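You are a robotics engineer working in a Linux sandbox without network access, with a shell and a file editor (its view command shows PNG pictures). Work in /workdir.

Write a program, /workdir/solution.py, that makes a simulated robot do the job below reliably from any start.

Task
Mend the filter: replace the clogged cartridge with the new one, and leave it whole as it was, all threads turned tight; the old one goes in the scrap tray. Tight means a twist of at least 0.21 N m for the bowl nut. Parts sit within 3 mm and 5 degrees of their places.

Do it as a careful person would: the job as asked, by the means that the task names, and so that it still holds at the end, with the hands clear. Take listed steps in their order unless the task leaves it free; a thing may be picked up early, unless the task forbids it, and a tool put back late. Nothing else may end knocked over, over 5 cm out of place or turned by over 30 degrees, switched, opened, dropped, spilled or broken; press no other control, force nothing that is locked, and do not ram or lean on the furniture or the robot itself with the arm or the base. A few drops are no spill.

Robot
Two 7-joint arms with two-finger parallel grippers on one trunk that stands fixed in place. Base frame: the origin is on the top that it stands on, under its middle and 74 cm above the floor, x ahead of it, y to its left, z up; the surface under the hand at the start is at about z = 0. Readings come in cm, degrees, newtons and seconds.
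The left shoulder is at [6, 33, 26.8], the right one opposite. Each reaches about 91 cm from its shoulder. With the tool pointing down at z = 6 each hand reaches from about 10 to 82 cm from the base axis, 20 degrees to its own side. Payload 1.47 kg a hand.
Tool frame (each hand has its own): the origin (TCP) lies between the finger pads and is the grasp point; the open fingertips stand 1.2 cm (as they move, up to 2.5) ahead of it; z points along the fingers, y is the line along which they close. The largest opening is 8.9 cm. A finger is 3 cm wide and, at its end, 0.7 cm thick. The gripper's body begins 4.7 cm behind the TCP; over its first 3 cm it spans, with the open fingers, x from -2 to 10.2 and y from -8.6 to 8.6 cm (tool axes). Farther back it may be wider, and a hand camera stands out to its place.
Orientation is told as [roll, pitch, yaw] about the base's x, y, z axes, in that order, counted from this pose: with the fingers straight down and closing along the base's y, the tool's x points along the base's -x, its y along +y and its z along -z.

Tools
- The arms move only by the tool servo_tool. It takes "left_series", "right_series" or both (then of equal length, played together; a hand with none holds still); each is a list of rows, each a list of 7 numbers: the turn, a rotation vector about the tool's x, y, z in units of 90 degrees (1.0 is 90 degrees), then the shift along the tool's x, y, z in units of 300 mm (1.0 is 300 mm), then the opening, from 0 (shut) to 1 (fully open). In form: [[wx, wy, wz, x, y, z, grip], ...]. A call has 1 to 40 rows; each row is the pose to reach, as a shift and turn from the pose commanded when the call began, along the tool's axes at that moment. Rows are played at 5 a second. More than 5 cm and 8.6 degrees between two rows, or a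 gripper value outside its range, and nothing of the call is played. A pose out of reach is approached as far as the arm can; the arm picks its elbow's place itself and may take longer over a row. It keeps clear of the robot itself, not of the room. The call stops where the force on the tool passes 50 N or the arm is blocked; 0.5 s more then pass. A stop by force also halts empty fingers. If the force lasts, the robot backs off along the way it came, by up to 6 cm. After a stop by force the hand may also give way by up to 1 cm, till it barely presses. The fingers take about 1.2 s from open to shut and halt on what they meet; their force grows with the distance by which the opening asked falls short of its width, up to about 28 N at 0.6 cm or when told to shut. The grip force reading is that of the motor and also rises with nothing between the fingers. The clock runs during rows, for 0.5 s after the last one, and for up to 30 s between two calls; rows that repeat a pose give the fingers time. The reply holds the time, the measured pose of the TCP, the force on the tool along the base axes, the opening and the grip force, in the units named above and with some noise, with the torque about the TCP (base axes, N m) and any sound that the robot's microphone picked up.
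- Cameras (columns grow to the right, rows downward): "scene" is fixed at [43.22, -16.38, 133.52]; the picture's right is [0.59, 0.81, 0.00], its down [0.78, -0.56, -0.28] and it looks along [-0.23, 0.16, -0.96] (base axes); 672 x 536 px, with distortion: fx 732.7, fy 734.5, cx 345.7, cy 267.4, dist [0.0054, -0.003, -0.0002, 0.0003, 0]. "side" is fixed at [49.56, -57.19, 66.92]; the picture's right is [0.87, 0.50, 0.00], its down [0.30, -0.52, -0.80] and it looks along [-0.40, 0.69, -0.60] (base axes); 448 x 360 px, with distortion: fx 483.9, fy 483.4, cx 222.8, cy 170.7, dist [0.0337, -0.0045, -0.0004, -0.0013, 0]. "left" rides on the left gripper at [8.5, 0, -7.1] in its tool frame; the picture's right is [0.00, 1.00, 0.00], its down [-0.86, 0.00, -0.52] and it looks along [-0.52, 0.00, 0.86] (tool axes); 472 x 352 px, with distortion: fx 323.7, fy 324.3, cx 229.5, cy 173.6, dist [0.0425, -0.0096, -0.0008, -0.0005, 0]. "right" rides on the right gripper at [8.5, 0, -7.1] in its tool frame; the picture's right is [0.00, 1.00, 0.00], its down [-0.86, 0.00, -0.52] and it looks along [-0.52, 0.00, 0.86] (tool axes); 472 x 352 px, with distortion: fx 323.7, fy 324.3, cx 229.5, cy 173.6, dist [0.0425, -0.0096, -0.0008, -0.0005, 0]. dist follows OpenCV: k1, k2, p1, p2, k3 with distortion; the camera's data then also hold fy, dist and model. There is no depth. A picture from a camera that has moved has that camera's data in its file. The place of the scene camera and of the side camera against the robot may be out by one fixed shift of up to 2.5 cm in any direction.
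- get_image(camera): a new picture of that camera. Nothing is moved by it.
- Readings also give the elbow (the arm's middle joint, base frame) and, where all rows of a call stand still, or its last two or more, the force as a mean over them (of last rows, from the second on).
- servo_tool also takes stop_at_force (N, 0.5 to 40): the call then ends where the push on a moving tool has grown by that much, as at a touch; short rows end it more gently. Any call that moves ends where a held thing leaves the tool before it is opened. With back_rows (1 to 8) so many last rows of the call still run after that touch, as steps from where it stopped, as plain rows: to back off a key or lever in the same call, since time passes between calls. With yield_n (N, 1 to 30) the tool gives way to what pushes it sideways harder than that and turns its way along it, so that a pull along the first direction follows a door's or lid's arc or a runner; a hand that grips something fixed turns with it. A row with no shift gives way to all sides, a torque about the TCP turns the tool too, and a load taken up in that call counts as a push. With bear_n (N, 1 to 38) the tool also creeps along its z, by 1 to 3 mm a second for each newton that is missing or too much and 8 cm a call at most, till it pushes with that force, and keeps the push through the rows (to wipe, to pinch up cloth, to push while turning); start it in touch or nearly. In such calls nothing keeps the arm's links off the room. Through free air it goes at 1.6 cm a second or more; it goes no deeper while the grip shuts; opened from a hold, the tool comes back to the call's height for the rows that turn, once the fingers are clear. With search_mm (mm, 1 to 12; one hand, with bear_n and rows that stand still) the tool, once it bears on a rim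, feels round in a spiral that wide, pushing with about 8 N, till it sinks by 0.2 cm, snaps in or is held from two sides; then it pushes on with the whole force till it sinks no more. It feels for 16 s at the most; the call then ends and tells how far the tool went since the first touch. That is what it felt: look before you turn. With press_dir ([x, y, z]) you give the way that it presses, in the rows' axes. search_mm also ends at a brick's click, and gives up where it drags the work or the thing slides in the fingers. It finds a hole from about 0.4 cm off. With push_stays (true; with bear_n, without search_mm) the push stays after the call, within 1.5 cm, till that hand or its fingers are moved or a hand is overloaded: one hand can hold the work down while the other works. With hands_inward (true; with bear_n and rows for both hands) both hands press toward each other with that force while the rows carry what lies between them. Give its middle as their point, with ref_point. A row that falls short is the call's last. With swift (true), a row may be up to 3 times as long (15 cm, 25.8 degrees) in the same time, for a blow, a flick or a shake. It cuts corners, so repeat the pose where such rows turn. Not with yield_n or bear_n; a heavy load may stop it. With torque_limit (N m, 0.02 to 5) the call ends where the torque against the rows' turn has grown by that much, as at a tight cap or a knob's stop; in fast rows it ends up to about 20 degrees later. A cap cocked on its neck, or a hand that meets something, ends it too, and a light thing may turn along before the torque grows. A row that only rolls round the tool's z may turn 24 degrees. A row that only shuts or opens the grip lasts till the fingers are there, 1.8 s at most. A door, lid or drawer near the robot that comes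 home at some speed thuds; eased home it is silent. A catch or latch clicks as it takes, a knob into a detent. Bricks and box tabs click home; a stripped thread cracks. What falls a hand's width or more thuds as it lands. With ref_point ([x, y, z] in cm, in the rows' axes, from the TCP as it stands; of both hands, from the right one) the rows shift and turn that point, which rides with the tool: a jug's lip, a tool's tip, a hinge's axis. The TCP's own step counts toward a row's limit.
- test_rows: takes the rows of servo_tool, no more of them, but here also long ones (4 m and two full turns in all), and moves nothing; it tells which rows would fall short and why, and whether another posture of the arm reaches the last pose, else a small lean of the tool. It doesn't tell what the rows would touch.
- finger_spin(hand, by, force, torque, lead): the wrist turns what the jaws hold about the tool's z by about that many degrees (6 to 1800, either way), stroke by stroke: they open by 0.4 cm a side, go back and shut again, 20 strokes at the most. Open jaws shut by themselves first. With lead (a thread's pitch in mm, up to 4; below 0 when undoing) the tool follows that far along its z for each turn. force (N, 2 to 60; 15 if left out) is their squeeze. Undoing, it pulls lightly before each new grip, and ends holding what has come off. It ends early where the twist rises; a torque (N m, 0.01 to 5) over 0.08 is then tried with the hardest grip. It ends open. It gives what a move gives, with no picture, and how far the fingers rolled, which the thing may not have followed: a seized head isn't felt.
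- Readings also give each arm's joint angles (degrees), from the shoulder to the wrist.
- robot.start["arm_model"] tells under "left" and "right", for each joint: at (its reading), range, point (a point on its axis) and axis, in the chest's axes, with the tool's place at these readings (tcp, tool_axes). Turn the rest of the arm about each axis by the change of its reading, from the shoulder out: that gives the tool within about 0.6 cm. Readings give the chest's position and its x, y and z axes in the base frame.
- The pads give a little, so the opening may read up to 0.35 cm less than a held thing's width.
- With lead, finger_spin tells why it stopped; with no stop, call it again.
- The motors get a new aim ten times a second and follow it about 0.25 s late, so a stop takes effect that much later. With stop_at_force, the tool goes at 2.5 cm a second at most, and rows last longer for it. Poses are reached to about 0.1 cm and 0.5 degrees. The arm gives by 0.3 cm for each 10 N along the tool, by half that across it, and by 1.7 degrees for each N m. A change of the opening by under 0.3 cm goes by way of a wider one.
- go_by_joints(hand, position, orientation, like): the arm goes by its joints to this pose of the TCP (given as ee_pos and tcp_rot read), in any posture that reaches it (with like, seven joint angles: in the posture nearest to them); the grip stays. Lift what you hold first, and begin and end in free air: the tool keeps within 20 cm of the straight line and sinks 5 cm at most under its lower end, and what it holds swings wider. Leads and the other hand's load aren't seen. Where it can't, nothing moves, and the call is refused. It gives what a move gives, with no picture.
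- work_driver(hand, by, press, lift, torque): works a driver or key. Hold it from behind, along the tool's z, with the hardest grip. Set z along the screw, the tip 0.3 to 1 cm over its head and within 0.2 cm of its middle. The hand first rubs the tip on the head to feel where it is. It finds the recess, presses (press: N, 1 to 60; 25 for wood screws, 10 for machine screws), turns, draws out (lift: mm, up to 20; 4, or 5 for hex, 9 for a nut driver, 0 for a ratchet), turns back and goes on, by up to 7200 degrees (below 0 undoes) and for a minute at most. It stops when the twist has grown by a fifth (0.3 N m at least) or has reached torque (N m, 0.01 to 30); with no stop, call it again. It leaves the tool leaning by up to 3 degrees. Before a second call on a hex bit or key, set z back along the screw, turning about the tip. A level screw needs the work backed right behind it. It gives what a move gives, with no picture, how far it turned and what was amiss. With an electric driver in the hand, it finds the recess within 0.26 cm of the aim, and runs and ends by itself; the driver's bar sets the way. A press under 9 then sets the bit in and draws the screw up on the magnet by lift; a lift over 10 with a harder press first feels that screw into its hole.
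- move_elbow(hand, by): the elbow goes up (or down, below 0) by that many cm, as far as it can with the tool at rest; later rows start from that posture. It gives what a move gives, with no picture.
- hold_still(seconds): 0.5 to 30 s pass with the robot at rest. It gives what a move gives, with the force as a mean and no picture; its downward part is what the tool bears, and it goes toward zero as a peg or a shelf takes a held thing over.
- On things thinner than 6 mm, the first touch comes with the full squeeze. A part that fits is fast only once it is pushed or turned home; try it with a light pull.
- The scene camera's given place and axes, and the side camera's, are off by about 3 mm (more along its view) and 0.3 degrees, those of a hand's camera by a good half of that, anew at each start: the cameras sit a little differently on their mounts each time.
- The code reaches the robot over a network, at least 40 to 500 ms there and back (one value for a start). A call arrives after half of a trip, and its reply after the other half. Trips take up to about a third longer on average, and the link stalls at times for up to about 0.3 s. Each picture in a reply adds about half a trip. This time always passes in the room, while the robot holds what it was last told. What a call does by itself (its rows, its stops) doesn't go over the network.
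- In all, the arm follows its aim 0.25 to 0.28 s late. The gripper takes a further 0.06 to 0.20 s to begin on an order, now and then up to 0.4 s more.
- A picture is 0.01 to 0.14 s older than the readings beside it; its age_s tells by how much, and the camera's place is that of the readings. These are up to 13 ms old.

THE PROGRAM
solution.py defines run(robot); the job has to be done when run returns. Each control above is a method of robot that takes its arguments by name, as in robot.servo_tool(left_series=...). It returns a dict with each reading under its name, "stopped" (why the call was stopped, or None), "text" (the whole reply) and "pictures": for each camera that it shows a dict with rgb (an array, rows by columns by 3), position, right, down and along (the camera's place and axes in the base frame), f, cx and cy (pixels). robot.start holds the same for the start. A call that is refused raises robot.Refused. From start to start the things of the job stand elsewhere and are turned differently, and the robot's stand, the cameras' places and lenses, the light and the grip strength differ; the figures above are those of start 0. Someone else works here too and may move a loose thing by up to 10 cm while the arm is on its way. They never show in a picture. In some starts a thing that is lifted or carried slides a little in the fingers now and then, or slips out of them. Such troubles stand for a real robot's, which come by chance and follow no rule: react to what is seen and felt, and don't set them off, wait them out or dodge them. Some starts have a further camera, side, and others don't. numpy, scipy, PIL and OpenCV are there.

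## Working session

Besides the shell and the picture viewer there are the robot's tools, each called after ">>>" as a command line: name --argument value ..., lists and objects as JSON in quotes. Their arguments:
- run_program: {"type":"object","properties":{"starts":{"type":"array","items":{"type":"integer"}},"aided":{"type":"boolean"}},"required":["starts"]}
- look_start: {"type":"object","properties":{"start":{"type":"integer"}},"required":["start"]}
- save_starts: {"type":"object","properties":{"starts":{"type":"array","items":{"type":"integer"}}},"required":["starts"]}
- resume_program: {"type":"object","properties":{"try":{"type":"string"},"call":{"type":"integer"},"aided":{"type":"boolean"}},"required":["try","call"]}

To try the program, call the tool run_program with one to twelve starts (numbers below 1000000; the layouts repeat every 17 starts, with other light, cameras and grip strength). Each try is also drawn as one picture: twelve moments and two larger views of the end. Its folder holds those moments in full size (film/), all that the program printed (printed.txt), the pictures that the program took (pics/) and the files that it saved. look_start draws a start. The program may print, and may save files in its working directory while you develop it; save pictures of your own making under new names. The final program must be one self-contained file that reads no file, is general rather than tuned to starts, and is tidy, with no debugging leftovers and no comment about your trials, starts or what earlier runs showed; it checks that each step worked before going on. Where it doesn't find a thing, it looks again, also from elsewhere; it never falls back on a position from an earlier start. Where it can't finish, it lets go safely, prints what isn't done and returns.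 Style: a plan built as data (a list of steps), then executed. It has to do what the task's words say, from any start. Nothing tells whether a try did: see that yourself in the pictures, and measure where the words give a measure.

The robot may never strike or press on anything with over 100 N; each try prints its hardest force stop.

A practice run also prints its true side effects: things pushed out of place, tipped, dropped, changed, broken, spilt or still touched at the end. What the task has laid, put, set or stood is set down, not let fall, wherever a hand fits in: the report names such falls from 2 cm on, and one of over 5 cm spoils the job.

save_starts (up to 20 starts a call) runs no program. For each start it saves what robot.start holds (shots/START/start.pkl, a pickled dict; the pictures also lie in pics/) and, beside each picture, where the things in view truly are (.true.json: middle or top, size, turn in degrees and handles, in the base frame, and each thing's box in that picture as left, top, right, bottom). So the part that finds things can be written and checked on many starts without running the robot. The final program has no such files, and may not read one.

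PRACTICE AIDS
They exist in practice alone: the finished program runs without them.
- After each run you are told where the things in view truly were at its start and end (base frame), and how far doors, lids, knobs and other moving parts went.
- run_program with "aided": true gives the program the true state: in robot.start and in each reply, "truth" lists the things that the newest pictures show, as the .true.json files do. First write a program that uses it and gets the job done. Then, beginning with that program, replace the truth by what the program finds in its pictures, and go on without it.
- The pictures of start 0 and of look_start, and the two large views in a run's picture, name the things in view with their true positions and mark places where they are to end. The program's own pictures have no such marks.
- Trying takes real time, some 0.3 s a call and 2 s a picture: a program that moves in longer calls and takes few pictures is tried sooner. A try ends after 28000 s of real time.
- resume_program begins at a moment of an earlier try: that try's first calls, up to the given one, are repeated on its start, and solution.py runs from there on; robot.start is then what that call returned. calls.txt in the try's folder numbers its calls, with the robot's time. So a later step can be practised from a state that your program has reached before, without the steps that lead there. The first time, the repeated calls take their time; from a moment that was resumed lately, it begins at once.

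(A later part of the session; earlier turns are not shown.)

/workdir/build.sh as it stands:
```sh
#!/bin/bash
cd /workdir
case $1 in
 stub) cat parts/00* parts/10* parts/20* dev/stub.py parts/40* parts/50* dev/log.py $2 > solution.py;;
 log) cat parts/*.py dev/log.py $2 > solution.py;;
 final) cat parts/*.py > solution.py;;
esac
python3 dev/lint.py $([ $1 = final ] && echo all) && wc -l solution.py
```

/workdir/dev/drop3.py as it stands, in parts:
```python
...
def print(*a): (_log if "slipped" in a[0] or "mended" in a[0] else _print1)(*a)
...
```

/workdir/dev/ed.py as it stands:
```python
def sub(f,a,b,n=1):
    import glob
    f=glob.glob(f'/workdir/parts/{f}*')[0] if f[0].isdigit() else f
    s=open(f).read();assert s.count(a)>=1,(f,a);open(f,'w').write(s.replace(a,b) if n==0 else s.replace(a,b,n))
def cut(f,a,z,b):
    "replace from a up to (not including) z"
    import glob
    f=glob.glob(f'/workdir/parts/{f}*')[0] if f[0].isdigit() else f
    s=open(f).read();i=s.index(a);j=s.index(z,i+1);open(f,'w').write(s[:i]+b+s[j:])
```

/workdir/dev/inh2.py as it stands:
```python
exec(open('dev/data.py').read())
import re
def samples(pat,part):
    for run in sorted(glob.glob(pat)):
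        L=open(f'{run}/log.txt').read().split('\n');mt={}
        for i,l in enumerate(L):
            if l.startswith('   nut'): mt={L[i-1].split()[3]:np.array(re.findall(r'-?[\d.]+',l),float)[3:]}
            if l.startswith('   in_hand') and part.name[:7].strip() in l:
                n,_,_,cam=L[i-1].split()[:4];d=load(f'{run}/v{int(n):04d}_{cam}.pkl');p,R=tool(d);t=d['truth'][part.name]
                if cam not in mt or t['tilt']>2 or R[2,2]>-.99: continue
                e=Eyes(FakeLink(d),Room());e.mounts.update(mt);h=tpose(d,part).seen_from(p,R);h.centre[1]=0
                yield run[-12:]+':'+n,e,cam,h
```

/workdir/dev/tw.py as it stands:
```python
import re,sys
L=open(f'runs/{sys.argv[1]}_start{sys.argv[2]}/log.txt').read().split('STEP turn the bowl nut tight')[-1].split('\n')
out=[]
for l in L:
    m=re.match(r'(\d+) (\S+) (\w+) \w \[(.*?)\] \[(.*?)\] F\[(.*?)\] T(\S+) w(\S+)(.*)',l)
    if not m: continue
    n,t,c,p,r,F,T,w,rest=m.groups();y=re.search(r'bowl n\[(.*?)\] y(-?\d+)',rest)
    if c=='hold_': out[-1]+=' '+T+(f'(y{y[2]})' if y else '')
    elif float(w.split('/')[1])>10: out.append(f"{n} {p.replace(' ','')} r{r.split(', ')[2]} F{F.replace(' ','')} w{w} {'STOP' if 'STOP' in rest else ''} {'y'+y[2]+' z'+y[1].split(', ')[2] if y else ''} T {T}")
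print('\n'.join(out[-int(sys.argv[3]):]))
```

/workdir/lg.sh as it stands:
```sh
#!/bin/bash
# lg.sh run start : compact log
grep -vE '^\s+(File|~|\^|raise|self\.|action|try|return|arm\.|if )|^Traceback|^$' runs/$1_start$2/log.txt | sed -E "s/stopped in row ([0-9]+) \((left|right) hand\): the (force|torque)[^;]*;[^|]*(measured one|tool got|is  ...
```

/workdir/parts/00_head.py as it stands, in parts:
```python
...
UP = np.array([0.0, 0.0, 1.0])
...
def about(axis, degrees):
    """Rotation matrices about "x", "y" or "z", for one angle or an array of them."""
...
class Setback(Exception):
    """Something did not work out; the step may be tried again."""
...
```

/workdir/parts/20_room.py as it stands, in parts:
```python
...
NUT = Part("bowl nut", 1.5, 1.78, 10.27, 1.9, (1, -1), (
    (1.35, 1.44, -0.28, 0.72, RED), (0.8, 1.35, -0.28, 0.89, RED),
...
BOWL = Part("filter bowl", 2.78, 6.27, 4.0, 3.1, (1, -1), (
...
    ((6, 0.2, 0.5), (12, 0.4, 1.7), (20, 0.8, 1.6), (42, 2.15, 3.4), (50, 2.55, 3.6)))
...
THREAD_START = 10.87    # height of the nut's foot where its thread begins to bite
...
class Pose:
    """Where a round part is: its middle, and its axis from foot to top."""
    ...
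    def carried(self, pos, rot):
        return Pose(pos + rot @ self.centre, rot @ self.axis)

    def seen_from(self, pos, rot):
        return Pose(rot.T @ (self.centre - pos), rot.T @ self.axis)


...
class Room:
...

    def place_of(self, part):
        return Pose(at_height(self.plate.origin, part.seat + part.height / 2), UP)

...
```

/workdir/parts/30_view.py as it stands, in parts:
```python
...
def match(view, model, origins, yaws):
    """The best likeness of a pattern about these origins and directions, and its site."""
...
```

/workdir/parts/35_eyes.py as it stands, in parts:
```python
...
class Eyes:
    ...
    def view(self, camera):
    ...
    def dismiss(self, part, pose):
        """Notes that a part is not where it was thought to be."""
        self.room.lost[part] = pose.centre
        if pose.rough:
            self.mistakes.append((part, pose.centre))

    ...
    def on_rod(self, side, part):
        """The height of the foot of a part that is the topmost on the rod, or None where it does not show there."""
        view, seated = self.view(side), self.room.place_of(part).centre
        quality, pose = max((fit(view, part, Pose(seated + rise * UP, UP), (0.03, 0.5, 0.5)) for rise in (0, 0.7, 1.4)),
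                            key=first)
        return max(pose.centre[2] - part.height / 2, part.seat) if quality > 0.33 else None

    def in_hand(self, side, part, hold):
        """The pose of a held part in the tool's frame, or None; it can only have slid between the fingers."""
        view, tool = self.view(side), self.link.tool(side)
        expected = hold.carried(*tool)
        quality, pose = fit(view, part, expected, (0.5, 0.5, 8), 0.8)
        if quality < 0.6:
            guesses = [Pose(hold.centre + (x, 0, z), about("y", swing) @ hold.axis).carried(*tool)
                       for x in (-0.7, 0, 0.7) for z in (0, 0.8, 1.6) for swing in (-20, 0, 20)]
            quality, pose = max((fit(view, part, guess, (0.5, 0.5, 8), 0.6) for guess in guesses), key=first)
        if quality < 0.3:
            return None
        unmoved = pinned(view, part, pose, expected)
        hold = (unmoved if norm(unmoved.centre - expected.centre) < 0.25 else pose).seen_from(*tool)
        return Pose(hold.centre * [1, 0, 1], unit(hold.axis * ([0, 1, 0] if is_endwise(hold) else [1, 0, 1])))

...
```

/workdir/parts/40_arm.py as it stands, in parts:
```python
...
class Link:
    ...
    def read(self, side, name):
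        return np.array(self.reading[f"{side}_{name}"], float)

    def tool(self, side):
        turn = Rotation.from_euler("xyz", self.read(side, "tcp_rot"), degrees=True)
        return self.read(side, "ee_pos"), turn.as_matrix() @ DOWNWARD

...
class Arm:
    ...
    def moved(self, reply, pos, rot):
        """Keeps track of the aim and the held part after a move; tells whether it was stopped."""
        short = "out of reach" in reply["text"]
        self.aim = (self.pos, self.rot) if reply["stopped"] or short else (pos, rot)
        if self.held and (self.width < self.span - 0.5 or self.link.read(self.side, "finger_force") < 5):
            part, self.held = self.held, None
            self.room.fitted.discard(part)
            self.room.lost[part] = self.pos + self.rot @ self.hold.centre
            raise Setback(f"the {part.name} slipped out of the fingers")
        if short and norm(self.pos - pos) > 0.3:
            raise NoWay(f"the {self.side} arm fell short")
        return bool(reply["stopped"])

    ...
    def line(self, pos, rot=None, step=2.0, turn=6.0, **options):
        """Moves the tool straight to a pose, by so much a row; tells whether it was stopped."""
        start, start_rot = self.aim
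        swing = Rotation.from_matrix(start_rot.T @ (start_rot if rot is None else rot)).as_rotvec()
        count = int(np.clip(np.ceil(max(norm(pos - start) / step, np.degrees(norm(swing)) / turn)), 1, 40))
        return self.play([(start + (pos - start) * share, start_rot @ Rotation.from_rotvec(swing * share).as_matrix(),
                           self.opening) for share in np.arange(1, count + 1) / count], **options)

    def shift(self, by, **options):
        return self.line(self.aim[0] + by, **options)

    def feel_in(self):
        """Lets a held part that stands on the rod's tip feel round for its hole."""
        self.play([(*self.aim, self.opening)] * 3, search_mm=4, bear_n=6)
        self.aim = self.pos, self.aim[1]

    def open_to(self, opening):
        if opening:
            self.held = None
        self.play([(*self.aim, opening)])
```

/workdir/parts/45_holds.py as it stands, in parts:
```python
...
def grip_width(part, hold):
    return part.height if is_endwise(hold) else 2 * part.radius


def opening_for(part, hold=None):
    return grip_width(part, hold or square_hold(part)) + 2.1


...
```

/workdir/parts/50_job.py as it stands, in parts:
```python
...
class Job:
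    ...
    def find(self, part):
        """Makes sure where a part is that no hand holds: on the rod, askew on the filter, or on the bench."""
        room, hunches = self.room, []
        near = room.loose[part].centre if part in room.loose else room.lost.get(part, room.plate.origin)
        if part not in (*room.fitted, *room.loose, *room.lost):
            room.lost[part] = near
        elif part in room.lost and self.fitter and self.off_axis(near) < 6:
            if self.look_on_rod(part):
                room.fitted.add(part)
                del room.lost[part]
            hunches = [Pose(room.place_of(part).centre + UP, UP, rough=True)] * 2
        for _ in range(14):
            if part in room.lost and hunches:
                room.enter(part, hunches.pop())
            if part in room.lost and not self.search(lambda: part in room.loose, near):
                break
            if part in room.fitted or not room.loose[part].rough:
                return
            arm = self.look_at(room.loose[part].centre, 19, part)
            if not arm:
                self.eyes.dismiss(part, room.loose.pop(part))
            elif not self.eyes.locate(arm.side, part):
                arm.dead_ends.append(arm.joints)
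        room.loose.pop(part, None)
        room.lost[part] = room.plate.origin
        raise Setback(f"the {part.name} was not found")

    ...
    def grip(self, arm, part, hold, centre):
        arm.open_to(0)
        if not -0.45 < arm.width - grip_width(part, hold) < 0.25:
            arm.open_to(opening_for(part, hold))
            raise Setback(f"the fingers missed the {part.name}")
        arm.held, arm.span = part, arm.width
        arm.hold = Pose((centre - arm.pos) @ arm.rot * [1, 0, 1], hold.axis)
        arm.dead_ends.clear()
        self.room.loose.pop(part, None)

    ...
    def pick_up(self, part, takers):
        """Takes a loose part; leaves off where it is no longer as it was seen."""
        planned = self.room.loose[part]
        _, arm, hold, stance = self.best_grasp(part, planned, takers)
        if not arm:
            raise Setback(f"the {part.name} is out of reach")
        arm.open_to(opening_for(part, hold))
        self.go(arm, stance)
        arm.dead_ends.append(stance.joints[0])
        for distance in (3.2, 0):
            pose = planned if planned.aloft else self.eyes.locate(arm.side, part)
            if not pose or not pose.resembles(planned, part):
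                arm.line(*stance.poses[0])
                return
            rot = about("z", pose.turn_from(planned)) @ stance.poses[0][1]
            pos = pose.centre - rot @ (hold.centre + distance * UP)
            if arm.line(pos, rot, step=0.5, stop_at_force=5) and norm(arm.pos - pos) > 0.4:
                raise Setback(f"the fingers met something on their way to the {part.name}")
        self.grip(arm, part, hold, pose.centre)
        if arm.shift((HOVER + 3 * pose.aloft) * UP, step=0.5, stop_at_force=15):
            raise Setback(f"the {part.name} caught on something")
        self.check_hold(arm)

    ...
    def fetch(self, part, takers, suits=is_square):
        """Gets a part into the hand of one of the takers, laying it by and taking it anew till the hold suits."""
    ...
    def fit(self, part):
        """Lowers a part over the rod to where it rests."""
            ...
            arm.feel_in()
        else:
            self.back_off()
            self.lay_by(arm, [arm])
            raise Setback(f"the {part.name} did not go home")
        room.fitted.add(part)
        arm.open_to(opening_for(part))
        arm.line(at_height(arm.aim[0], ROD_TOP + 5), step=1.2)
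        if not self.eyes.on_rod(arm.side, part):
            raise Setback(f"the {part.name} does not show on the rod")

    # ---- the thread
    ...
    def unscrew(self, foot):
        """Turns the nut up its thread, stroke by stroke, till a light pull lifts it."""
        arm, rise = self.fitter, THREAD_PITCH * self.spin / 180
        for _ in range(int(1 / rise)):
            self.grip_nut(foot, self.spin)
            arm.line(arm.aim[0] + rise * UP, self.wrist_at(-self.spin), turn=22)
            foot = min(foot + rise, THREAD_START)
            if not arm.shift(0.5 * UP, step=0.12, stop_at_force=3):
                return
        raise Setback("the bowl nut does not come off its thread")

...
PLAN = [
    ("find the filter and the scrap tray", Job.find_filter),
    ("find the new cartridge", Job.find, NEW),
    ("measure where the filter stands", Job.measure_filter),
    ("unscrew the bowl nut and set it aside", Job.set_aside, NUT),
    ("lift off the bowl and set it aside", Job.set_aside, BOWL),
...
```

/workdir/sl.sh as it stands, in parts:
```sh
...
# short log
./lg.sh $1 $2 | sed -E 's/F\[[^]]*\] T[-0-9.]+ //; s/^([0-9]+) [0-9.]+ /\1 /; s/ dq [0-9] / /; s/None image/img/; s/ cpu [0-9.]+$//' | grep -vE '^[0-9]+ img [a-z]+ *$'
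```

```bash
cd /workdir && cat > /tmp/t.py <<'E'
exec(open('dev/inh2.py').read())
part=NUT;rng=np.random.default_rng(int(sys.argv[1]));out=[]
for name,e,cam,h in samples('runs/02[1235678]*',part):
    v=e.view(cam);tool_=e.link.tool(cam)
    for slid in (0,1):
        hold=Pose(h.centre+([rng.uniform(-.4,.4),0,-.7] if slid else rng.normal(0,.08,3)*[1,0,.5]),h.axis);ex=hold.carried(*tool_)
        f0=fit(v,part,ex,(.5,.5,8),.8)
        if f0[0]>.6: continue
        fs=[f0]+[fit(v,part,Pose(hold.centre + (x, 0, z), about("y", swing) @ hold.axis).carried(*tool_),(.5,.5,8),.6) for x in (-0.7, 0, 0.7) for z in (0, 0.8, 1.6) for swing in (-20, 0, 20)]
        row=[slid]
        for pen in (0,.1,.2,.3):
            q,p=max(fs,key=lambda f:f[0]-pen*norm(f[1].centre-ex.centre));row.append(p.seen_from(*tool_).centre[2]-h.centre[2])
        out.append(row)
out=np.array(out)
for s in (0,1): print(s,(out[:,0]==s).sum());print(np.percentile(out[out[:,0]==s,1:],[0,10,50,90,100],axis=0).T)
E
export OMP_NUM_THREADS=1; python3 /tmp/t.py 1 > /tmp/a & python3 /tmp/t.py 2 > /tmp/b; wait; cat /tmp/a /tmp/b
```

```text
0 64
[[-0.13  0.02  0.09  0.17  0.52]
 [-0.03  0.02  0.08  0.14  0.22]
 [-0.03  0.02  0.08  0.14  0.22]
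 [-0.03  0.01  0.08  0.14  0.22]]
1 128
[[-0.07  0.    0.11  0.22  0.33]
 [-0.22 -0.01  0.08  0.17  0.22]
 [-0.61 -0.19  0.06  0.16  0.22]
 [-0.64 -0.24  0.03  0.14  0.22]]
0 63
[[-0.03  0.03  0.09  0.17  0.26]
 [-0.03  0.03  0.09  0.15  0.26]
 [-0.03  0.03  0.09  0.15  0.26]
 [-0.03  0.03  0.09  0.15  0.26]]
1 136
[[-0.09  0.01  0.11  0.22  0.29]
 [-0.1  -0.02  0.07  0.18  0.29]
 [-0.57 -0.11  0.05  0.14  0.27]
 [-0.73 -0.22  0.02  0.12  0.27]]
```

```bash
cd /workdir && cat > /tmp/e.py <<'E'
exec(open('dev/ed.py').read())
sub('35','''        quality, pose = fit(view, part, expected, (0.5, 0.5, 8), 0.8)
        if quality < 0.6:
''','''        fits = [fit(view, part, expected, (0.5, 0.5, 8), 0.8)]
        if fits[0][0] < 0.6:
''')
sub('35','''            quality, pose = max((fit(view, part, guess, (0.5, 0.5, 8), 0.6) for guess in guesses), key=first)
''','''            fits += [fit(view, part, guess, (0.5, 0.5, 8), 0.6) for guess in guesses]
        quality, pose = max(fits, key=lambda found: found[0] - 0.12 * norm(found[1].centre - expected.centre))
''')
sub('20','''    def place_of(self''','''    def lose(self, part, place):
        self.fitted.discard(part)
        self.loose.pop(part, None)
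        self.lost[part] = place

    def place_of(self''')
sub('35','''        self.room.lost[part] = pose.centre
''','''        self.room.lose(part, pose.centre)
''')
sub('40','''            self.room.fitted.discard(part)
            self.room.lost[part] = self.pos + self.rot @ self.hold.centre
''','''            self.room.lose(part, self.pos + self.rot @ self.hold.centre)
''')
sub('40','''    def feel_in(self''','''    def trim(self):
        """Takes out the little by which the tool, in free air, stands beside its aim."""
        pos, rot = self.aim
        if 0.06 < norm(self.pos - pos) < 0.5 and not self.line(2 * pos - self.pos):
            self.aim = pos, rot

    def feel_in(self''')
sub('50','''            room.lost[part] = near
''','''            room.lose(part, near)
''')
sub('50','''        room.loose.pop(part, None)
        room.lost[part] = room.plate.origin
''','''        room.lose(part, room.plate.origin)
''')
sub('50','self.eyes.dismiss(part, room.loose.pop(part))','self.eyes.dismiss(part, room.loose[part])')
sub('50','''        arm.open_to(0)
        if not -0.45 < arm.width - grip_width(part, hold) < 0.25:
            arm.open_to(opening_for(part, hold))
''','''        arm.trim()
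        arm.open_to(0)
        if not -0.45 < arm.width - grip_width(part, hold) < 0.25:
            arm.open_to(opening_for(part, hold))
            self.room.lose(part, centre)
''')
sub('50','''rot, step=0.5, stop_at_force=5)
        for _ in range(3):''','''rot, step=0.5, stop_at_force=5)
        arm.trim()
        for _ in range(3):''')
sub('50','''        if not self.eyes.on_rod(arm.side, part):
''','''        if not self.eyes.on_rod(arm.side, part):
            room.lose(part, rest.centre)
''')
sub('50','''            if not arm.shift(0.5 * UP, step=0.12, stop_at_force=3):''','''            if not arm.shift(0.7 * UP, step=0.12, stop_at_force=3 if foot < THREAD_START else 6):''')
E
python3 /tmp/e.py; cat > dev/giveup.py <<'E'

_fit0 = Job.fit
def _fit(self, part):
    if part == BOWL and self.room.plate.origin[0] > 40 and self.room.leaflet.origin[0] > 50:
        self.fetch(part, [self.fitter]); raise Setback("test")
    _fit0(self, part)
PLAN[7] = (PLAN[7][0], _fit, BOWL)
E
./build.sh log dev/giveup.py
```

```text
1887 solution.py
```

>>> run_program --starts '[312,315,307]' --aided true

```text
start 312: the program ran to its end; ended at 597 s after 398 calls; force stops 0; side effects: none; picture: runs/029_start312/film.png
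truly, at the start (base frame, cm): new cartridge middle [27.2, 23.1, 2.8], turned 1.0 degrees; filter bowl middle [45.0, 11.0, 7.2], turned 180.0 degrees; bowl nut middle [45.0, 11.0, 11.2], turned 180.0 degrees; clogged cartridge middle [45.0, 11.0, 6.8], turned 180.0 degrees; scrap top [67.0, 10.0, 0.4], turned 180.0 degrees; vacuum filter leaflet middle [36.9, -11.7, 13.3], turned 177.0 degrees
truly, at the end (base frame, cm): new cartridge middle [45.0, 11.0, 6.8], turned -29.0 degrees; filter bowl middle [45.0, 11.1, 7.2], turned 160.0 degrees; bowl nut middle [45.0, 11.0, 11.2], turned -164.0 degrees; clogged cartridge middle [67.0, 9.8, 3.2], turned -160.0 degrees; scrap top [67.0, 10.0, 0.4], turned 180.0 degrees; vacuum filter leaflet middle [36.9, -11.7, 13.3], turned 177.0 degrees
The bowl nut took a twist of 0.36 N m.
The filter is mended, and the clogged cartridge is in the scrap tray.

start 315: the program ran to its end; ended at 574 s after 398 calls; force stops 0; side effects: none; picture: runs/029_start315/film.png
truly, at the start (base frame, cm): new cartridge middle [24.7, 25.8, 2.8], turned 0.0 degrees; filter bowl middle [16.0, 20.0, 7.2], turned 90.0 degrees; bowl nut middle [16.0, 20.0, 11.2], turned 90.0 degrees; clogged cartridge middle [16.0, 20.0, 6.8], turned 90.0 degrees; scrap top [15.0, -2.0, 0.4], turned 90.0 degrees; scrap tray middle [15.0, -2.0, 1.8], turned 90.0 degrees
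truly, at the end (base frame, cm): new cartridge middle [16.0, 20.0, 6.8], turned 50.0 degrees; filter bowl middle [16.0, 20.0, 7.2], turned 93.0 degrees; bowl nut middle [16.0, 20.0, 11.2], turned 21.0 degrees; clogged cartridge middle [15.3, -2.6, 3.2], turned 115.0 degrees; scrap top [15.0, -2.0, 0.4], turned 90.0 degrees; scrap tray middle [15.0, -2.0, 1.8], turned 90.0 degrees
The bowl nut took a twist of 0.43 N m.
The filter is mended, and the clogged cartridge is in the scrap tray.

start 307: the program ran to its end; ended at 413 s after 285 calls; force stops 0; side effects: none; picture: runs/029_start307/film.png
truly, at the start (base frame, cm): new cartridge middle [20.5, 7.3, 2.8], turned 99.0 degrees; filter bowl middle [45.0, 11.0, 7.2], turned -180.0 degrees; bowl nut middle [45.0, 11.0, 11.2], turned -180.0 degrees; clogged cartridge middle [45.0, 11.0, 6.8], turned 180.0 degrees; scrap top [67.0, 10.0, 0.4], turned 180.0 degrees; vacuum filter leaflet middle [57.3, -23.8, 13.3], turned -170.0 degrees; scrap tray middle [67.0, 10.0, 1.8], turned 180.0 degrees
truly, at the end (base frame, cm): new cartridge middle [45.0, 11.0, 6.8], turned 113.0 degrees; filter bowl middle [51.0, 27.0, 3.2], turned -130.0 degrees; bowl nut middle [41.0, -5.0, 0.9], turned -104.0 degrees; clogged cartridge middle [67.2, 10.3, 3.2], turned -170.0 degrees; scrap top [67.0, 10.0, 0.4], turned -180.0 degrees; vacuum filter leaflet middle [57.3, -23.8, 13.3], turned -170.0 degrees
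Trying to fit the bowl: test.
Not done: fit the bowl; set the bowl nut on its thread; turn the bowl nut tight; take the hands clear
```

```bash
cd /workdir && cat > /tmp/t.py <<'E'
import re,sys,numpy as np,glob
for r in ['028_start312','029_start312','028_start315','029_start315','028_start307','029_start307']:
    L=open(f'runs/{r}/log.txt').read().split('\n');E=[];F=[];pw=0;fi=0
    for l in L:
        if l.startswith('   nut'): o=np.array(re.findall(r'-?[\d.]+',l),float)[:2]
        m=re.match(r'\d+ [\d.]+ servo . (\[.*?\]) (\[.*?\]) F(\[.*?\]) T\S+ w([\d.]+)/([\d.]+)',l)
        fi+='search_mm' in l
        if m:
            p=np.array(eval(m[1]));f=float(m[5])
            if 12.9<p[2]<14 and f>20 and float(m[4])<3.2 and np.linalg.norm(p[:2]-o)<1:
                (E if pw<5 else F).append(np.linalg.norm(p[:2]-o) if pw<5 else np.linalg.norm(eval(m[3])[:2]))
            pw=f
    print(r,len(E),np.percentile(E,[50,90,100]).round(2),np.percentile(F,[50,90,100]).round(1),fi)
E
python3 /tmp/t.py; python3 dev/tw.py 029 315 16
```

```text
028_start312 41 [0.05 0.15 0.22] [3.  5.3 8.4] 0
029_start312 31 [0.04 0.06 0.09] [2.8 4.5 6.6] 2
028_start315 19 [0.07 0.16 0.26] [ 2.6  8.1 13.7] 1
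029_start315 31 [0.03 0.07 0.11] [1.3 3.9 6.1] 1
028_start307 31 [0.04 0.12 0.19] [ 2.9  6.7 11.5] 1
029_start307 15 [0.04 0.09 0.11] [2.7 4.9 6.7] 0
374 16.02,19.99,13.13 r-100.7 F0.6,-0.1,0.4 w2.95/27.7  y42 z11.2 T 0.16
375 16.02,19.99,13.13 r-103.8 F1.2,-1.4,0.5 w2.95/27.8  y39 z11.2 T 0.06
376 16.02,19.99,13.12 r-106.6 F0.2,0.7,0.4 w2.95/28.0  y37 z11.2 T 0.32
377 16.02,19.99,13.12 r-109.8 F-0.8,1.0,0.3 w2.95/28.5  y33 z11.2 T 0.23
378 16.02,19.99,13.13 r-112.8 F0.7,-0.6,-0.5 w2.95/27.8  y31 z11.2 T -0.03
379 16.02,19.99,13.13 r-115.4 F-1.1,0.8,-1.2 w2.95/27.1  y28 z11.2 T 0.32
380 16.01,19.99,13.13 r-118.4 F0.3,0.6,-0.1 w2.95/27.9  y26 z11.2 T 0.31
381 16.01,19.98,13.14 r-121.5 F1.2,-0.8,0.7 w2.99/28.2   T 0.3
382 16.0,19.97,13.15 r-124.7 F0.2,1.7,-0.4 w2.99/27.7   T 0.31
383 16.02,20.0,13.15 r-128.0 F0.2,0.8,-0.1 w2.99/28.0   T 0.24
384 16.03,20.01,13.14 r-130.9 F0.5,-0.3,2.1 w2.97/27.4  y25 z11.2 T 0.24
385 16.0,19.98,13.14 r-133.9 F3.6,-0.1,-0.4 w2.97/28.2   T 0.18
386 15.94,19.93,13.15 r-136.9 F1.0,-2.6,1.8 w2.93/27.9   T 0.28
387 15.99,19.98,13.15 r-139.7 F3.5,1.7,-0.4 w2.85/28.0   T 0.32
388 15.97,19.97,13.15 r-142.2 F1.9,0.0,-0.1 w2.85/28.3  y23 z11.2 T 0.49
389 15.96,19.96,13.15 r-145.4 F0.8,-0.9,-0.3 w2.92/27.7  y21 z11.2 T 0.43
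```

```bash
cd /workdir && for r in runs/02[89]*; do awk -v r=${r: -12} '/^STEP/{s=$3 $4 $5} /search_mm/{printf "%s:%s ", r, s}' $r/log.txt; done | sed 's/_start/-/g'; echo; for s in 312 315; do ./lg.sh 029 $s | grep -B7 -A1 search_mm | sed -E 's/head pan,tilt: \[[^]]*\]//; s/^([0-9]+) [0-9.]+ /\1 /; s/ q\[[^]]*\] dq [0-9]+//; s/servo . //; s/T[-0-9.]+ w[^ ]+//' | grep -v 'None image' | cut -c1-230; done
```

```text
028-306:thebowlnut 028-307:thebowlnut 028-308:thebowlnut 028-311:thebowl 028-313:thebowlnut 028-315:thebowl 028-316:thenewcartridge 028-316:thebowlnut 029-312:thebowl 029-312:thebowlnut 029-315:thebowlnut 
 in_hand left filter -> [-0.09 0. 3.06][ 0. -0. -1.]
254 [44.92,10.95,18.61] [0.1,0.1,-139.8] F[-0.7,0.0,0.0]  sf5 filter[44.9,10.9,15.5] y160 t0
255 [45.13,11.05,18.45] [0.2,0.2,-139.9] F[0.5,-0.3,-0.2]  filter[45.1,11.0,15.4] y160 t0
256 [45.12,10.97,12.15] [0.2,0.1,-139.9] F[0.3,0.2,-0.3]  sf4 filter[45.1,11.0,9.1] y160 t0
257 [45.08,11.03,10.67] [0.2,0.1,-139.8] F[-0.7,-0.9,-0.8]  sf3 STOP row14 
 in_hand left filter -> [-0.08 0. 3.06][ 0. -0. -1.]
259 [45.05,11.05,10.17] [-0.2,-0.1,-140.6] F[-1.3,-0.6,4.9]  {'search_mm': 4,'bear_n': 6} the left tool went since the first touch: [-0.07,0.02,-0.02] filter[45.0,11.0,7.2] y159 t0
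260 [45.05,11.05,10.17] [-0.2,-0.1,-140.7] F[-0.1,-1.7,5.2]  sf4 
--
 in_hand left bowl nu -> [0.03 0. 1.85][-0. 0. -1.]
280 [44.84,10.91,15.19] [-0.1,-0.2,170.2] F[0.1,-0.4,-0.7]  sf5 bowl n[44.9,10.9,13.3] y-135 t0
281 [45.05,10.98,15.04] [-0.1,-0.2,170.2] F[0.7,-0.9,-0.1]  bowl n[45.1,11.0,13.2] y-135 t0
282 [45.04,10.97,15.04] [-0.2,-0.2,170.2] F[0.3,0.3,-0.7]  sf4 
283 [45.05,10.99,14.21] [-0.2,-0.2,170.2] F[0.2,0.6,-0.1]  sf3 STOP row9 
 in_hand left bowl nu -> [0.03 0. 1.85][-0. 0. -1.]
285 [44.95,11.0,13.56] [-0.1,0.9,170.0] F[-0.9,-0.2,-0.1]  {'search_mm': 4,'bear_n': 6} STOP the left tool went since the first touch: [-0.04,0.01,-0.04] | stopped in row 3 (left hand): it sank and bears again,or is held from two 
286 [44.95,11.0,13.56] [-0.1,0.9,170.0] F[-0.5,-0.7,0.8]  sf4 
 in_hand right bowl nu -> [-0.12 0. 1.98][ 0. -0. -1.]
267 [16.19,19.94,15.19] [0.1,-0.1,-159.8] F[-1.3,-0.5,-0.3]  sf5 bowl n[16.1,19.9,13.3] y57 t0
268 [16.2,20.1,15.22] [0.1,-0.1,-159.8] F[0.1,0.4,0.5]  bowl n[16.1,20.1,13.3] y57 t0
269 [16.2,20.09,15.2] [0.1,-0.1,-159.8] F[0.5,-0.2,0.1]  sf4 
270 [16.13,20.14,14.32] [0.2,-0.1,-159.8] F[0.9,-0.2,0.4]  sf3 STOP row10 
 in_hand right bowl nu -> [-0.21 -0. 1.98][ 0. -0. -1.]
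272 [16.11,20.05,13.7] [0.3,-0.1,-159.8] F[0.0,-0.6,0.2]  {'search_mm': 4,'bear_n': 6} STOP the right tool went since the first touch: [0.0,-0.09,-0.6] | stopped in row 3 (right hand): it sank and bears again,or is held from two s
273 [16.11,20.04,13.7] [0.3,-0.1,-159.8] F[0.7,-0.3,0.3]  sf4 
```

```bash
cd /workdir && ls && cat build.sh && wc -l parts/* && ./build.sh final && wc solution.py
```

```text
build.sh
dev
lg.sh
mont.py
parts
parts_old1
parts_old2
pics
runs
shots
sl.sh
solution.py
start0
v
#!/bin/bash
cd /workdir
case $1 in
 stub) cat parts/00* parts/10* parts/20* dev/stub.py parts/40* parts/50* dev/log.py $2 > solution.py;;
 log) cat parts/*.py dev/log.py $2 > solution.py;;
 final) cat parts/*.py > solution.py;;
esac
python3 dev/lint.py $([ $1 = final ] && echo all) && wc -l solution.py
   85 parts/00_head.py
  131 parts/10_body.py
  194 parts/20_room.py
  332 parts/30_view.py
  205 parts/35_eyes.py
  249 parts/40_arm.py
  101 parts/45_holds.py
  517 parts/50_job.py
 1814 total
unused ['beads'] ['run']
long []
1814 solution.py
 1814 10463 86565 solution.py
```

```bash
cd /workdir && cat parts/00_head.py parts/10_body.py parts/20_room.py
```

```text
"""Replace the cartridge of a vacuum filter. Lengths are in cm, angles in degrees."""
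import heapq
from contextlib import suppress
from dataclasses import dataclass
from itertools import product
from operator import itemgetter

import cv2
import numpy as np
from numpy.linalg import norm
from scipy.ndimage import gaussian_filter1d
from scipy.optimize import least_squares
from scipy.spatial.distance import cdist
from scipy.spatial.transform import Rotation

UP = np.array([0.0, 0.0, 1.0])
DOWNWARD = np.diag([-1.0, 1.0, -1.0])
first = itemgetter(0)


def unit(v):
    return v / norm(v, axis=-1, keepdims=True)


def about(axis, degrees):
    """Rotation matrices about "x", "y" or "z", for one angle or an array of them."""
    angle = np.radians(degrees)
    k = "xyz".index(axis)
    i, j = (k + 1) % 3, (k + 2) % 3
    rot = np.zeros(np.shape(angle) + (3, 3))
    rot[..., k, k] = 1
    rot[..., i, i] = rot[..., j, j] = np.cos(angle)
    rot[..., j, i] = np.sin(angle)
    rot[..., i, j] = -np.sin(angle)
    return rot


def pointing_down(yaw):
    return about("z", yaw) @ DOWNWARD


def heading(degrees):
    return about("z", degrees)[..., 0]


def bearing(v):
    return float(np.degrees(np.arctan2(v[1], v[0])))


def angle_between(a, b):
    return float(np.degrees(np.arccos(np.clip(np.dot(a, b), -1, 1))))


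def tipping(a, b):
    """The least rotation that takes direction a to direction b."""
    a, b = unit(a), unit(b)
    between = unit(a + b if a @ b > -0.999999 else np.cross(a, np.eye(3)[np.abs(a).argmin()]))
    return (np.eye(3) - 2 * np.outer(between, between)) @ (np.eye(3) - 2 * np.outer(a, a))


def at_height(point, z):
    return np.array([point[0], point[1], z], float)


def square(middle, half, step):
    """A level grid of points about a middle."""
    count = int(round(half / step))
    return middle + step * np.mgrid[-count:count + 1, -count:count + 1, 0:1].reshape(3, -1).T


class Setback(Exception):
    """Something did not work out; the step may be tried again."""


class NoWay(Setback):
    """An arm could not get to a place."""


class Refusal(Setback):
    """The robot would not take a call."""


TROUBLES = (Setback, ArithmeticError, LookupError, ValueError, cv2.error)


# ---------------------------------------------------------------- the robot's body
# The right arm stretched upward, seen from its shoulder; the left arm is its mirror image.

SIDES = ("left", "right")
SHOULDER = np.array([6.0, -33.0, 26.8])
MIRROR = {"left": np.array([1.0, -1.0, 1.0]), "right": np.ones(3)}
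JOINT_POINTS = np.array([[0, 0, 0], [0, 0, 0], [0, 0, 29.3], [5.25, 0, 29.3],
                         [-2.5, 0, 63.55], [-2.5, 0, 63.55], [-10.1, 0, 73.25]])
TCP_POINT = np.array([-10.1, 0, 88.25])
JOINT_LOW = np.array([-175, -116, -175, -3, -175, -95, -175.0])
JOINT_HIGH = np.array([175, 118, 175, 181, 175, 178, 175.0])
FULL_OPENING = 8.9
TOOL = 8

# Capsules: link, one end, other end, radius. Link TOOL is given in the tool's frame.
LINK_CAPSULES = [
    (0, (0, 0, -24), (0, 0, -12), 4.9), (0, (-7, 0, -24), (-7, 0, -24), 3.0),
    (0, (0, 0, -28), (0, 0, -28), 6.6), (1, (0, 0, -8), (0, 0, 0), 4.8),
    (2, (0, 0, 0), (0, 8.5, 0), 5.0), (2, (0, 9.5, 4), (0, 9.5, 7), 4.2),
    (2, (0, 8.5, 11), (0, 0, 11), 4.8), (2, (0, 0, 15), (0, 0, 20), 4.5),
    (3, (1, 0, 24), (3, -1, 27), 4.4), (3, (5.25, 0.5, 29.3), (5.25, -7, 29.3), 4.6),
    (4, (1.5, -7.5, 33), (-2.5, -7.5, 37), 4.0), (4, (-2.5, -3.5, 37), (-2.5, -3.5, 37), 4.2),
    (4, (-2.5, 0, 36), (-2.5, 0, 47), 4.2), (5, (-2.5, -3, 50), (-2.5, -7, 59), 3.3),
    (5, (-2.5, -7, 63.55), (-2.5, -3, 63.55), 3.6), (6, (-2.5, 1, 63.55), (-10.1, 0, 63.55), 3.9),
    (6, (-10.1, 0, 67), (-10.1, 0, 73), 4.1),
    (TOOL, (0, -1.5, -11.5), (0, 1.5, -11.5), 3.6), (TOOL, (0, -2.5, -7), (0, 2.5, -7), 2.4),
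    (TOOL, (9, 0, -8), (9, 0, -8), 2.0), (TOOL, (6.3, 0, -11), (6.3, 0, -11), 1.3),
    (TOOL, (-4, 0, -10), (-4, 0, -10), 2.7)]
MAST_CAPSULES = [((-1, 0, 10), (-20, 0, 80), 1.8), ((0, 0, 1.5), (0, 0, 2.5), 5.3),
                 ((-9, 0, 9), (4, 0, 9), 3.0), ((-17, -6, 86), (-17, 6, 86), 9.0)]


def beads(a, b, radius):
    """Centres of the spheres that stand for a capsule."""
    return np.linspace(a, b, 1 + int(np.ceil(norm(np.subtract(b, a)) / (0.9 * radius))))


_spheres = [(link, c, r) for link, a, b, r in LINK_CAPSULES for c in beads(a, b, r)]
BODY_LINK, BODY_CENTRE, BODY_RADIUS = (np.array(column) for column in zip(*_spheres))
MAST = np.array([(*c, r) for a, b, r in MAST_CAPSULES for c in beads(a, b, max(r, 2.5))])


def fingertip(width):
    """How far the fingertips stand ahead of the TCP at this opening."""
    return float(np.interp(width, [0, 3, 5.5, 7.5, FULL_OPENING], [2.5, 2.45, 2.15, 1.7, 1.2]))


def link_frames(side, joints):
    """Rotations and translations of all links and of the tool, for a batch of postures."""
    joints = np.atleast_2d(joints)
    rot = np.tile(np.eye(3), (len(joints), 1, 1))
    pos = np.tile(SHOULDER, (len(joints), 1))
    rots, places = [rot], [pos]
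    for j, point in enumerate(JOINT_POINTS):
        turned = rot @ about("zy"[j % 2], joints[:, j])
        pos, rot = pos + rot @ point - turned @ point, turned
        rots.append(rot)
        places.append(pos)
    rots.append(rot * [-1, -1, 1])
    places.append(pos + rot @ TCP_POINT)
    flip = MIRROR[side]
    return np.stack(rots, 1) * flip * flip[:, None], np.stack(places, 1) * flip


def tool_pose(side, joints):
    rots, places = link_frames(side, joints)
    return places[0, TOOL], rots[0, TOOL]


def body_spheres(side, joints, width, load=()):
    """Centres (posture, sphere, 3), radii and links; load: spheres in the tool's frame."""
    extra = [(0, s * y, z, r) for s in (-1, 1) for y, z, r in (
        (width / 2 + 2.6, -5.5, 1.6), (width / 2 + 0.9, -2.8, 1.5))]
    extra += [(x, s * (width / 2 + 0.3), fingertip(width) - back, 0.8)
              for s in (-1, 1) for x in (-0.8, 0.8) for back in (0.8, 2.4)]
    extra = np.array(extra + list(load))
    links = np.r_[BODY_LINK, [TOOL] * len(extra)]
    local = np.vstack([BODY_CENTRE * MIRROR[side], extra[:, :3]])
    rots, places = link_frames(side, joints)
    centres = np.einsum("nsij,sj->nsi", rots[:, links], local) + places[:, links]
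    return centres, np.r_[BODY_RADIUS, extra[:, 3]], links


def postures(side, pos, rot, step=10):
    """Joint angles that reach a pose, sampled round the last joint; NaN where there are none."""
    flip = MIRROR[side]
    pos, rot = np.asarray(pos) * flip - SHOULDER, rot * flip * flip[:, None]
    q7 = np.tile(np.arange(-170.0, 171, step), 2)
    branch = np.repeat([1, -1], len(q7) // 2)
    link6 = (rot * [-1, -1, 1]) @ about("z", -q7)
    wrist = pos + link6 @ (JOINT_POINTS[5] - TCP_POINT)
    upper, fore = JOINT_POINTS[3], JOINT_POINTS[5] - JOINT_POINTS[3]
    span = norm(wrist, axis=1)
    out, axis6 = wrist / span[:, None], link6[:, :, 1]
    with np.errstate(invalid="ignore", divide="ignore"):
        bend = np.arccos((span ** 2 - upper @ upper - fore @ fore) / (2 * norm(upper) * norm(fore)))
        q4 = np.degrees(bend + np.arctan2(upper[0], upper[2]) - np.arctan2(fore[0], fore[2]))
        inner = upper + about("y", q4) @ fore
        slope = np.degrees(np.arctan2(inner[:, 0], inner[:, 2]))
        along = (axis6 * out).sum(1)
        across = unit(axis6 - along[:, None] * out)
        share = -along / np.tan(np.radians(q4 - slope)) / np.sqrt(1 - along ** 2)
        sag = share[:, None] * across + (branch * np.sqrt(1 - share ** 2))[:, None] * np.cross(out, across)
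        link3 = np.stack([sag, np.cross(out, sag), out], 2) @ about("y", -slope)
        hand = (link3 @ about("y", q4)).transpose(0, 2, 1) @ link6
        found = [np.column_stack([
            np.degrees(np.arctan2(s * link3[:, 1, 2], s * link3[:, 0, 2])),
            np.degrees(s * np.arccos(link3[:, 2, 2])),
            np.degrees(np.arctan2(s * link3[:, 2, 1], -s * link3[:, 2, 0])), q4,
            np.degrees(np.arctan2(-hand[:, 0, 1], hand[:, 1, 1])),
            np.degrees(np.arctan2(-hand[:, 2, 0], hand[:, 2, 2])), q7]) for s in (1, -1)]
    return np.vstack(found)


def joint_slack(joints):
    """Degrees from each joint to the nearer end of its range."""
    return np.minimum(joints - JOINT_LOW, JOINT_HIGH - joints)


def sphere_gaps(centres, radii, others):
    """Gaps (posture, sphere) to the nearest of a fixed set of spheres (x, y, z, radius)."""
    gaps = cdist(centres.reshape(-1, 3), others[:, :3]) - others[:, 3]
    return gaps.min(1).reshape(centres.shape[:2]) - radii


def own_gap(centres, radii, links):
    """The least gap between those links of one arm that can meet."""
    a, b = np.nonzero((links[:, None] >= 4) & (links <= np.minimum(links[:, None] - 3, 4)))
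    return (norm(centres[:, a] - centres[:, b], axis=2) - radii[a] - radii[b]).min(1)


# ---------------------------------------------------------------- the things on the bench

@dataclass(frozen=True)
class Part:
    name: str
    radius: float
    height: float
    seat: float         # height of its foot when it is in the filter
    grip: float         # height of the TCP over its middle when it is held
    ends: tuple         # the signs of its axis that can be told apart
    bodies: tuple       # rings about its axis: inner and outer radius, lower and upper end, look
    perches: tuple      # ways to rest askew on the filter: slant, distance from the rod, rise over its place


DARK, HOLE, RED, BRASS, PAPER, DIRT, GROUND = range(7)
RANKS = np.array([(0, 0), (-1, 0), (1, 1), (1, 0), (1, 0), (0, 0.5), (1, 0)])   # their lightness and redness


def cartridge(name, pleats):
    return Part(name, 2.0, 5.5, 4.0, 2.75, (1,), (
        (0.85, 2.0, 2.4, 2.75, DARK), (0.85, 2.0, -2.75, -2.4, DARK),
        (0, 1.9, -2.4, 2.4, pleats), (0, 0.85, -2.75, 2.75, HOLE)), ((0, 0.5, 0.8), (6, 0.3, 0.2)))


NUT = Part("bowl nut", 1.5, 1.78, 10.27, 1.9, (1, -1), (
    (1.35, 1.44, -0.28, 0.72, RED), (0.8, 1.35, -0.28, 0.89, RED),
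    (0.32, 0.8, -0.89, 0.89, BRASS), (0, 0.32, -0.89, 0.89, HOLE)), ((0, 2.1, 0), (180, 2.1, 0)))
BOWL = Part("filter bowl", 2.78, 6.27, 4.0, 3.1, (1, -1), (
    (0.39, 1.7, 3.06, 3.13, DARK), (2.83, 2.83, 1.95, 2.32, DARK), (2.83, 2.83, -2.32, -1.92, DARK)),
    ((6, 0.2, 0.5), (12, 0.4, 1.7), (20, 0.8, 1.6), (42, 2.15, 3.4), (50, 2.55, 3.6)))
OLD, NEW = cartridge("clogged cartridge", DIRT), cartridge("new cartridge", PAPER)

ROD_TOP = 11.65
THREAD_START = 10.87    # height of the nut's foot where its thread begins to bite
THREAD_PITCH = 0.1
TRAY_HALF = np.array([8.5, 6.5])
TRAY_HEIGHT, TRAY_FLOOR = 3.5, 0.4
PLATE_HALF, PLATE_TOP = np.array([9.5, 5.0]), 0.4
SHEET_WIDTH, SHEET_RISE, SHEET_RUN, SHEET_DEPTH = 42.0, 26.5, 14.0, 19.3
BENCH_LOW, BENCH_HIGH = np.array([-70, -30]), np.array([70, 60])    # from the plate bolted to it


@dataclass
class Pose:
    """Where a round part is: its middle, and its axis from foot to top."""
    centre: np.ndarray
    axis: np.ndarray
    rough: bool = False     # not yet borne out by a close look

    @property
    def end(self):
        """1 where it stands upright, -1 where it stands on its top, 0 where it lies."""
        return int(np.sign(self.axis[2])) * (abs(self.axis[2]) > 0.7)

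    @property
    def aloft(self):
        """Whether it is too high to rest on the bench."""
        return self.centre[2] > 4.5

    def turn_from(self, other):
        """By how much a lying part is turned on the bench, whichever end is ahead."""
        return 0.0 if self.end else (bearing(self.axis) - bearing(other.axis) + 90) % 180 - 90

    def resembles(self, other, part):
        signs = [1] if len(part.ends) > 1 else [1, -1]
        turned = min(angle_between(sign * self.axis, other.axis) for sign in signs)
        return turned < 12 and norm(self.centre - other.centre) < 1.2

    def carried(self, pos, rot):
        return Pose(pos + rot @ self.centre, rot @ self.axis)

    def seen_from(self, pos, rot):
        return Pose(rot.T @ (self.centre - pos), rot.T @ self.axis)


@dataclass
class Site:
    """A place and a direction on the bench top."""
    origin: np.ndarray
    yaw: float

    def to_base(self, points):
        return self.origin + np.asarray(points, float) @ about("z", self.yaw).T

    def to_local(self, points):
        return (points - self.origin) @ about("z", self.yaw)

    def covers(self, points, half):
        return (np.abs(self.to_local(points)[..., :2]) < half).all(-1)

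    def box(self, centre, half, lean=0.0, rounding=0.0):
        return Solid(self.to_base(centre), about("z", self.yaw) @ about("x", lean), np.array(half), rounding)


@dataclass
class Solid:
    """A box that is grown and rounded about its z; with no width it is a cylinder."""
    centre: np.ndarray
    rot: np.ndarray
    half: np.ndarray
    rounding: float

    def gaps(self, points):
        d = np.abs((points - self.centre) @ self.rot) - self.half
        side = norm(np.maximum(d[..., :2], 0), axis=-1) + np.minimum(d[..., :2].max(-1), 0) - self.rounding
        inside = np.minimum(np.maximum(side, d[..., 2]), 0)
        return np.hypot(np.maximum(side, 0), np.maximum(d[..., 2], 0)) + inside


class Room:
    """What has been seen of the bench."""

    def __init__(self):
        self.plate = self.tray = self.leaflet = None
        self.fitted = {NUT, BOWL, OLD}
        self.loose = {}     # part: its pose on the bench
        self.lost = {}      # part: the place where it was last known

    def enter(self, part, pose):
        self.loose[part] = pose
        self.lost.pop(part, None)

    def lose(self, part, place):
        self.fitted.discard(part)
        self.loose.pop(part, None)
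        self.lost[part] = place

    def place_of(self, part):
        return Pose(at_height(self.plate.origin, part.seat + part.height / 2), UP)

    def standing(self, part, spot, end=1):
        return Pose(at_height(spot, self.floor_at(spot) + part.height / 2), end * UP)

    def lying(self, part, spot, yaw):
        return Pose(at_height(spot, self.floor_at(spot) + part.radius), heading(yaw))

    def places(self):
        return [site.origin for site in (self.plate, self.tray) if site] + [pose.centre for pose in self.loose.values()]

    def floor_at(self, points):
        floor = np.zeros(np.shape(points)[:-1])
        for site, half, z in ((self.tray, TRAY_HALF, TRAY_FLOOR), (self.plate, PLATE_HALF, PLATE_TOP)):
            if site:
                floor = np.where(site.covers(points, half), z, floor)
        return floor

    def edge_gap(self, points):
        local = self.plate.to_local(points)[..., :2]
        return np.minimum(local - BENCH_LOW, BENCH_HIGH - local).min(-1)

    def solids(self, ignore=None):
        solids, poses = [], dict(self.loose)
        if self.plate:
            poses.update({part: self.place_of(part) for part in self.fitted})
            solids += [self.plate.box((0, 0, 0), (*PLATE_HALF, PLATE_TOP)),
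                       self.plate.box((0, 0, 2.35), (0, 0, 2.35), rounding=3.4),
                       self.plate.box((0, 0, 1.6), (8.2, 0.9, 1.6)),
                       self.plate.box((0, 0, ROD_TOP / 2), (0, 0, ROD_TOP / 2), rounding=0.3)]
        if self.tray:
            solids += [self.plate.box((0, BENCH_HIGH[1] + 20, 0), (200, 20, 200))]
            x, y, z = *TRAY_HALF, TRAY_HEIGHT / 2
            solids += [self.tray.box((s * (x - 0.2), 0, z), (0.2, y, z)) for s in (-1, 1)]
            solids += [self.tray.box((0, s * (y - 0.2), z), (x, 0.2, z)) for s in (-1, 1)]
        if self.leaflet:
            wide = SHEET_WIDTH / 2 + 1
            solids += [self.leaflet.box((0, SHEET_RUN / 2, SHEET_RISE / 2),
                                        (wide, np.hypot(SHEET_RUN, SHEET_RISE) / 2 + 1.5, 1),
                                        lean=bearing((SHEET_RUN, SHEET_RISE))),
                       self.leaflet.box((0, SHEET_DEPTH - 5, 10), (wide, 5, 10)),
                       self.leaflet.box((0, SHEET_DEPTH / 2, 0), (wide, SHEET_DEPTH / 2, 1))]
        return solids + [Solid(pose.centre, tipping(UP, pose.axis), np.array([0, 0, part.height / 2]), part.radius)
                         for part, pose in poses.items() if part != ignore]

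    def gaps(self, points, ignore=None):
        gaps = np.full(np.shape(points)[:-1], 99.0)
        for solid in self.solids(ignore):
            gaps = np.minimum(gaps, solid.gaps(points))
        return gaps

    def sight_gap(self, point, eye, ignore=None):
        """By how much the line from an eye to a point clears what stands in the room."""
        reach = np.arange(1, min(norm(eye - point), 50), 0.5)
        return self.gaps(point + np.outer(reach, unit(eye - point)), ignore).min()

    def hides(self, point, eye, ignore=None):
        return self.sight_gap(point, eye, ignore) < -0.45

    def shift(self, by):
        for site in filter(None, (self.plate, self.tray, self.leaflet)):
            site.origin = site.origin + by
        for pose in self.loose.values():
            pose.centre = pose.centre + by * pose.rough
```

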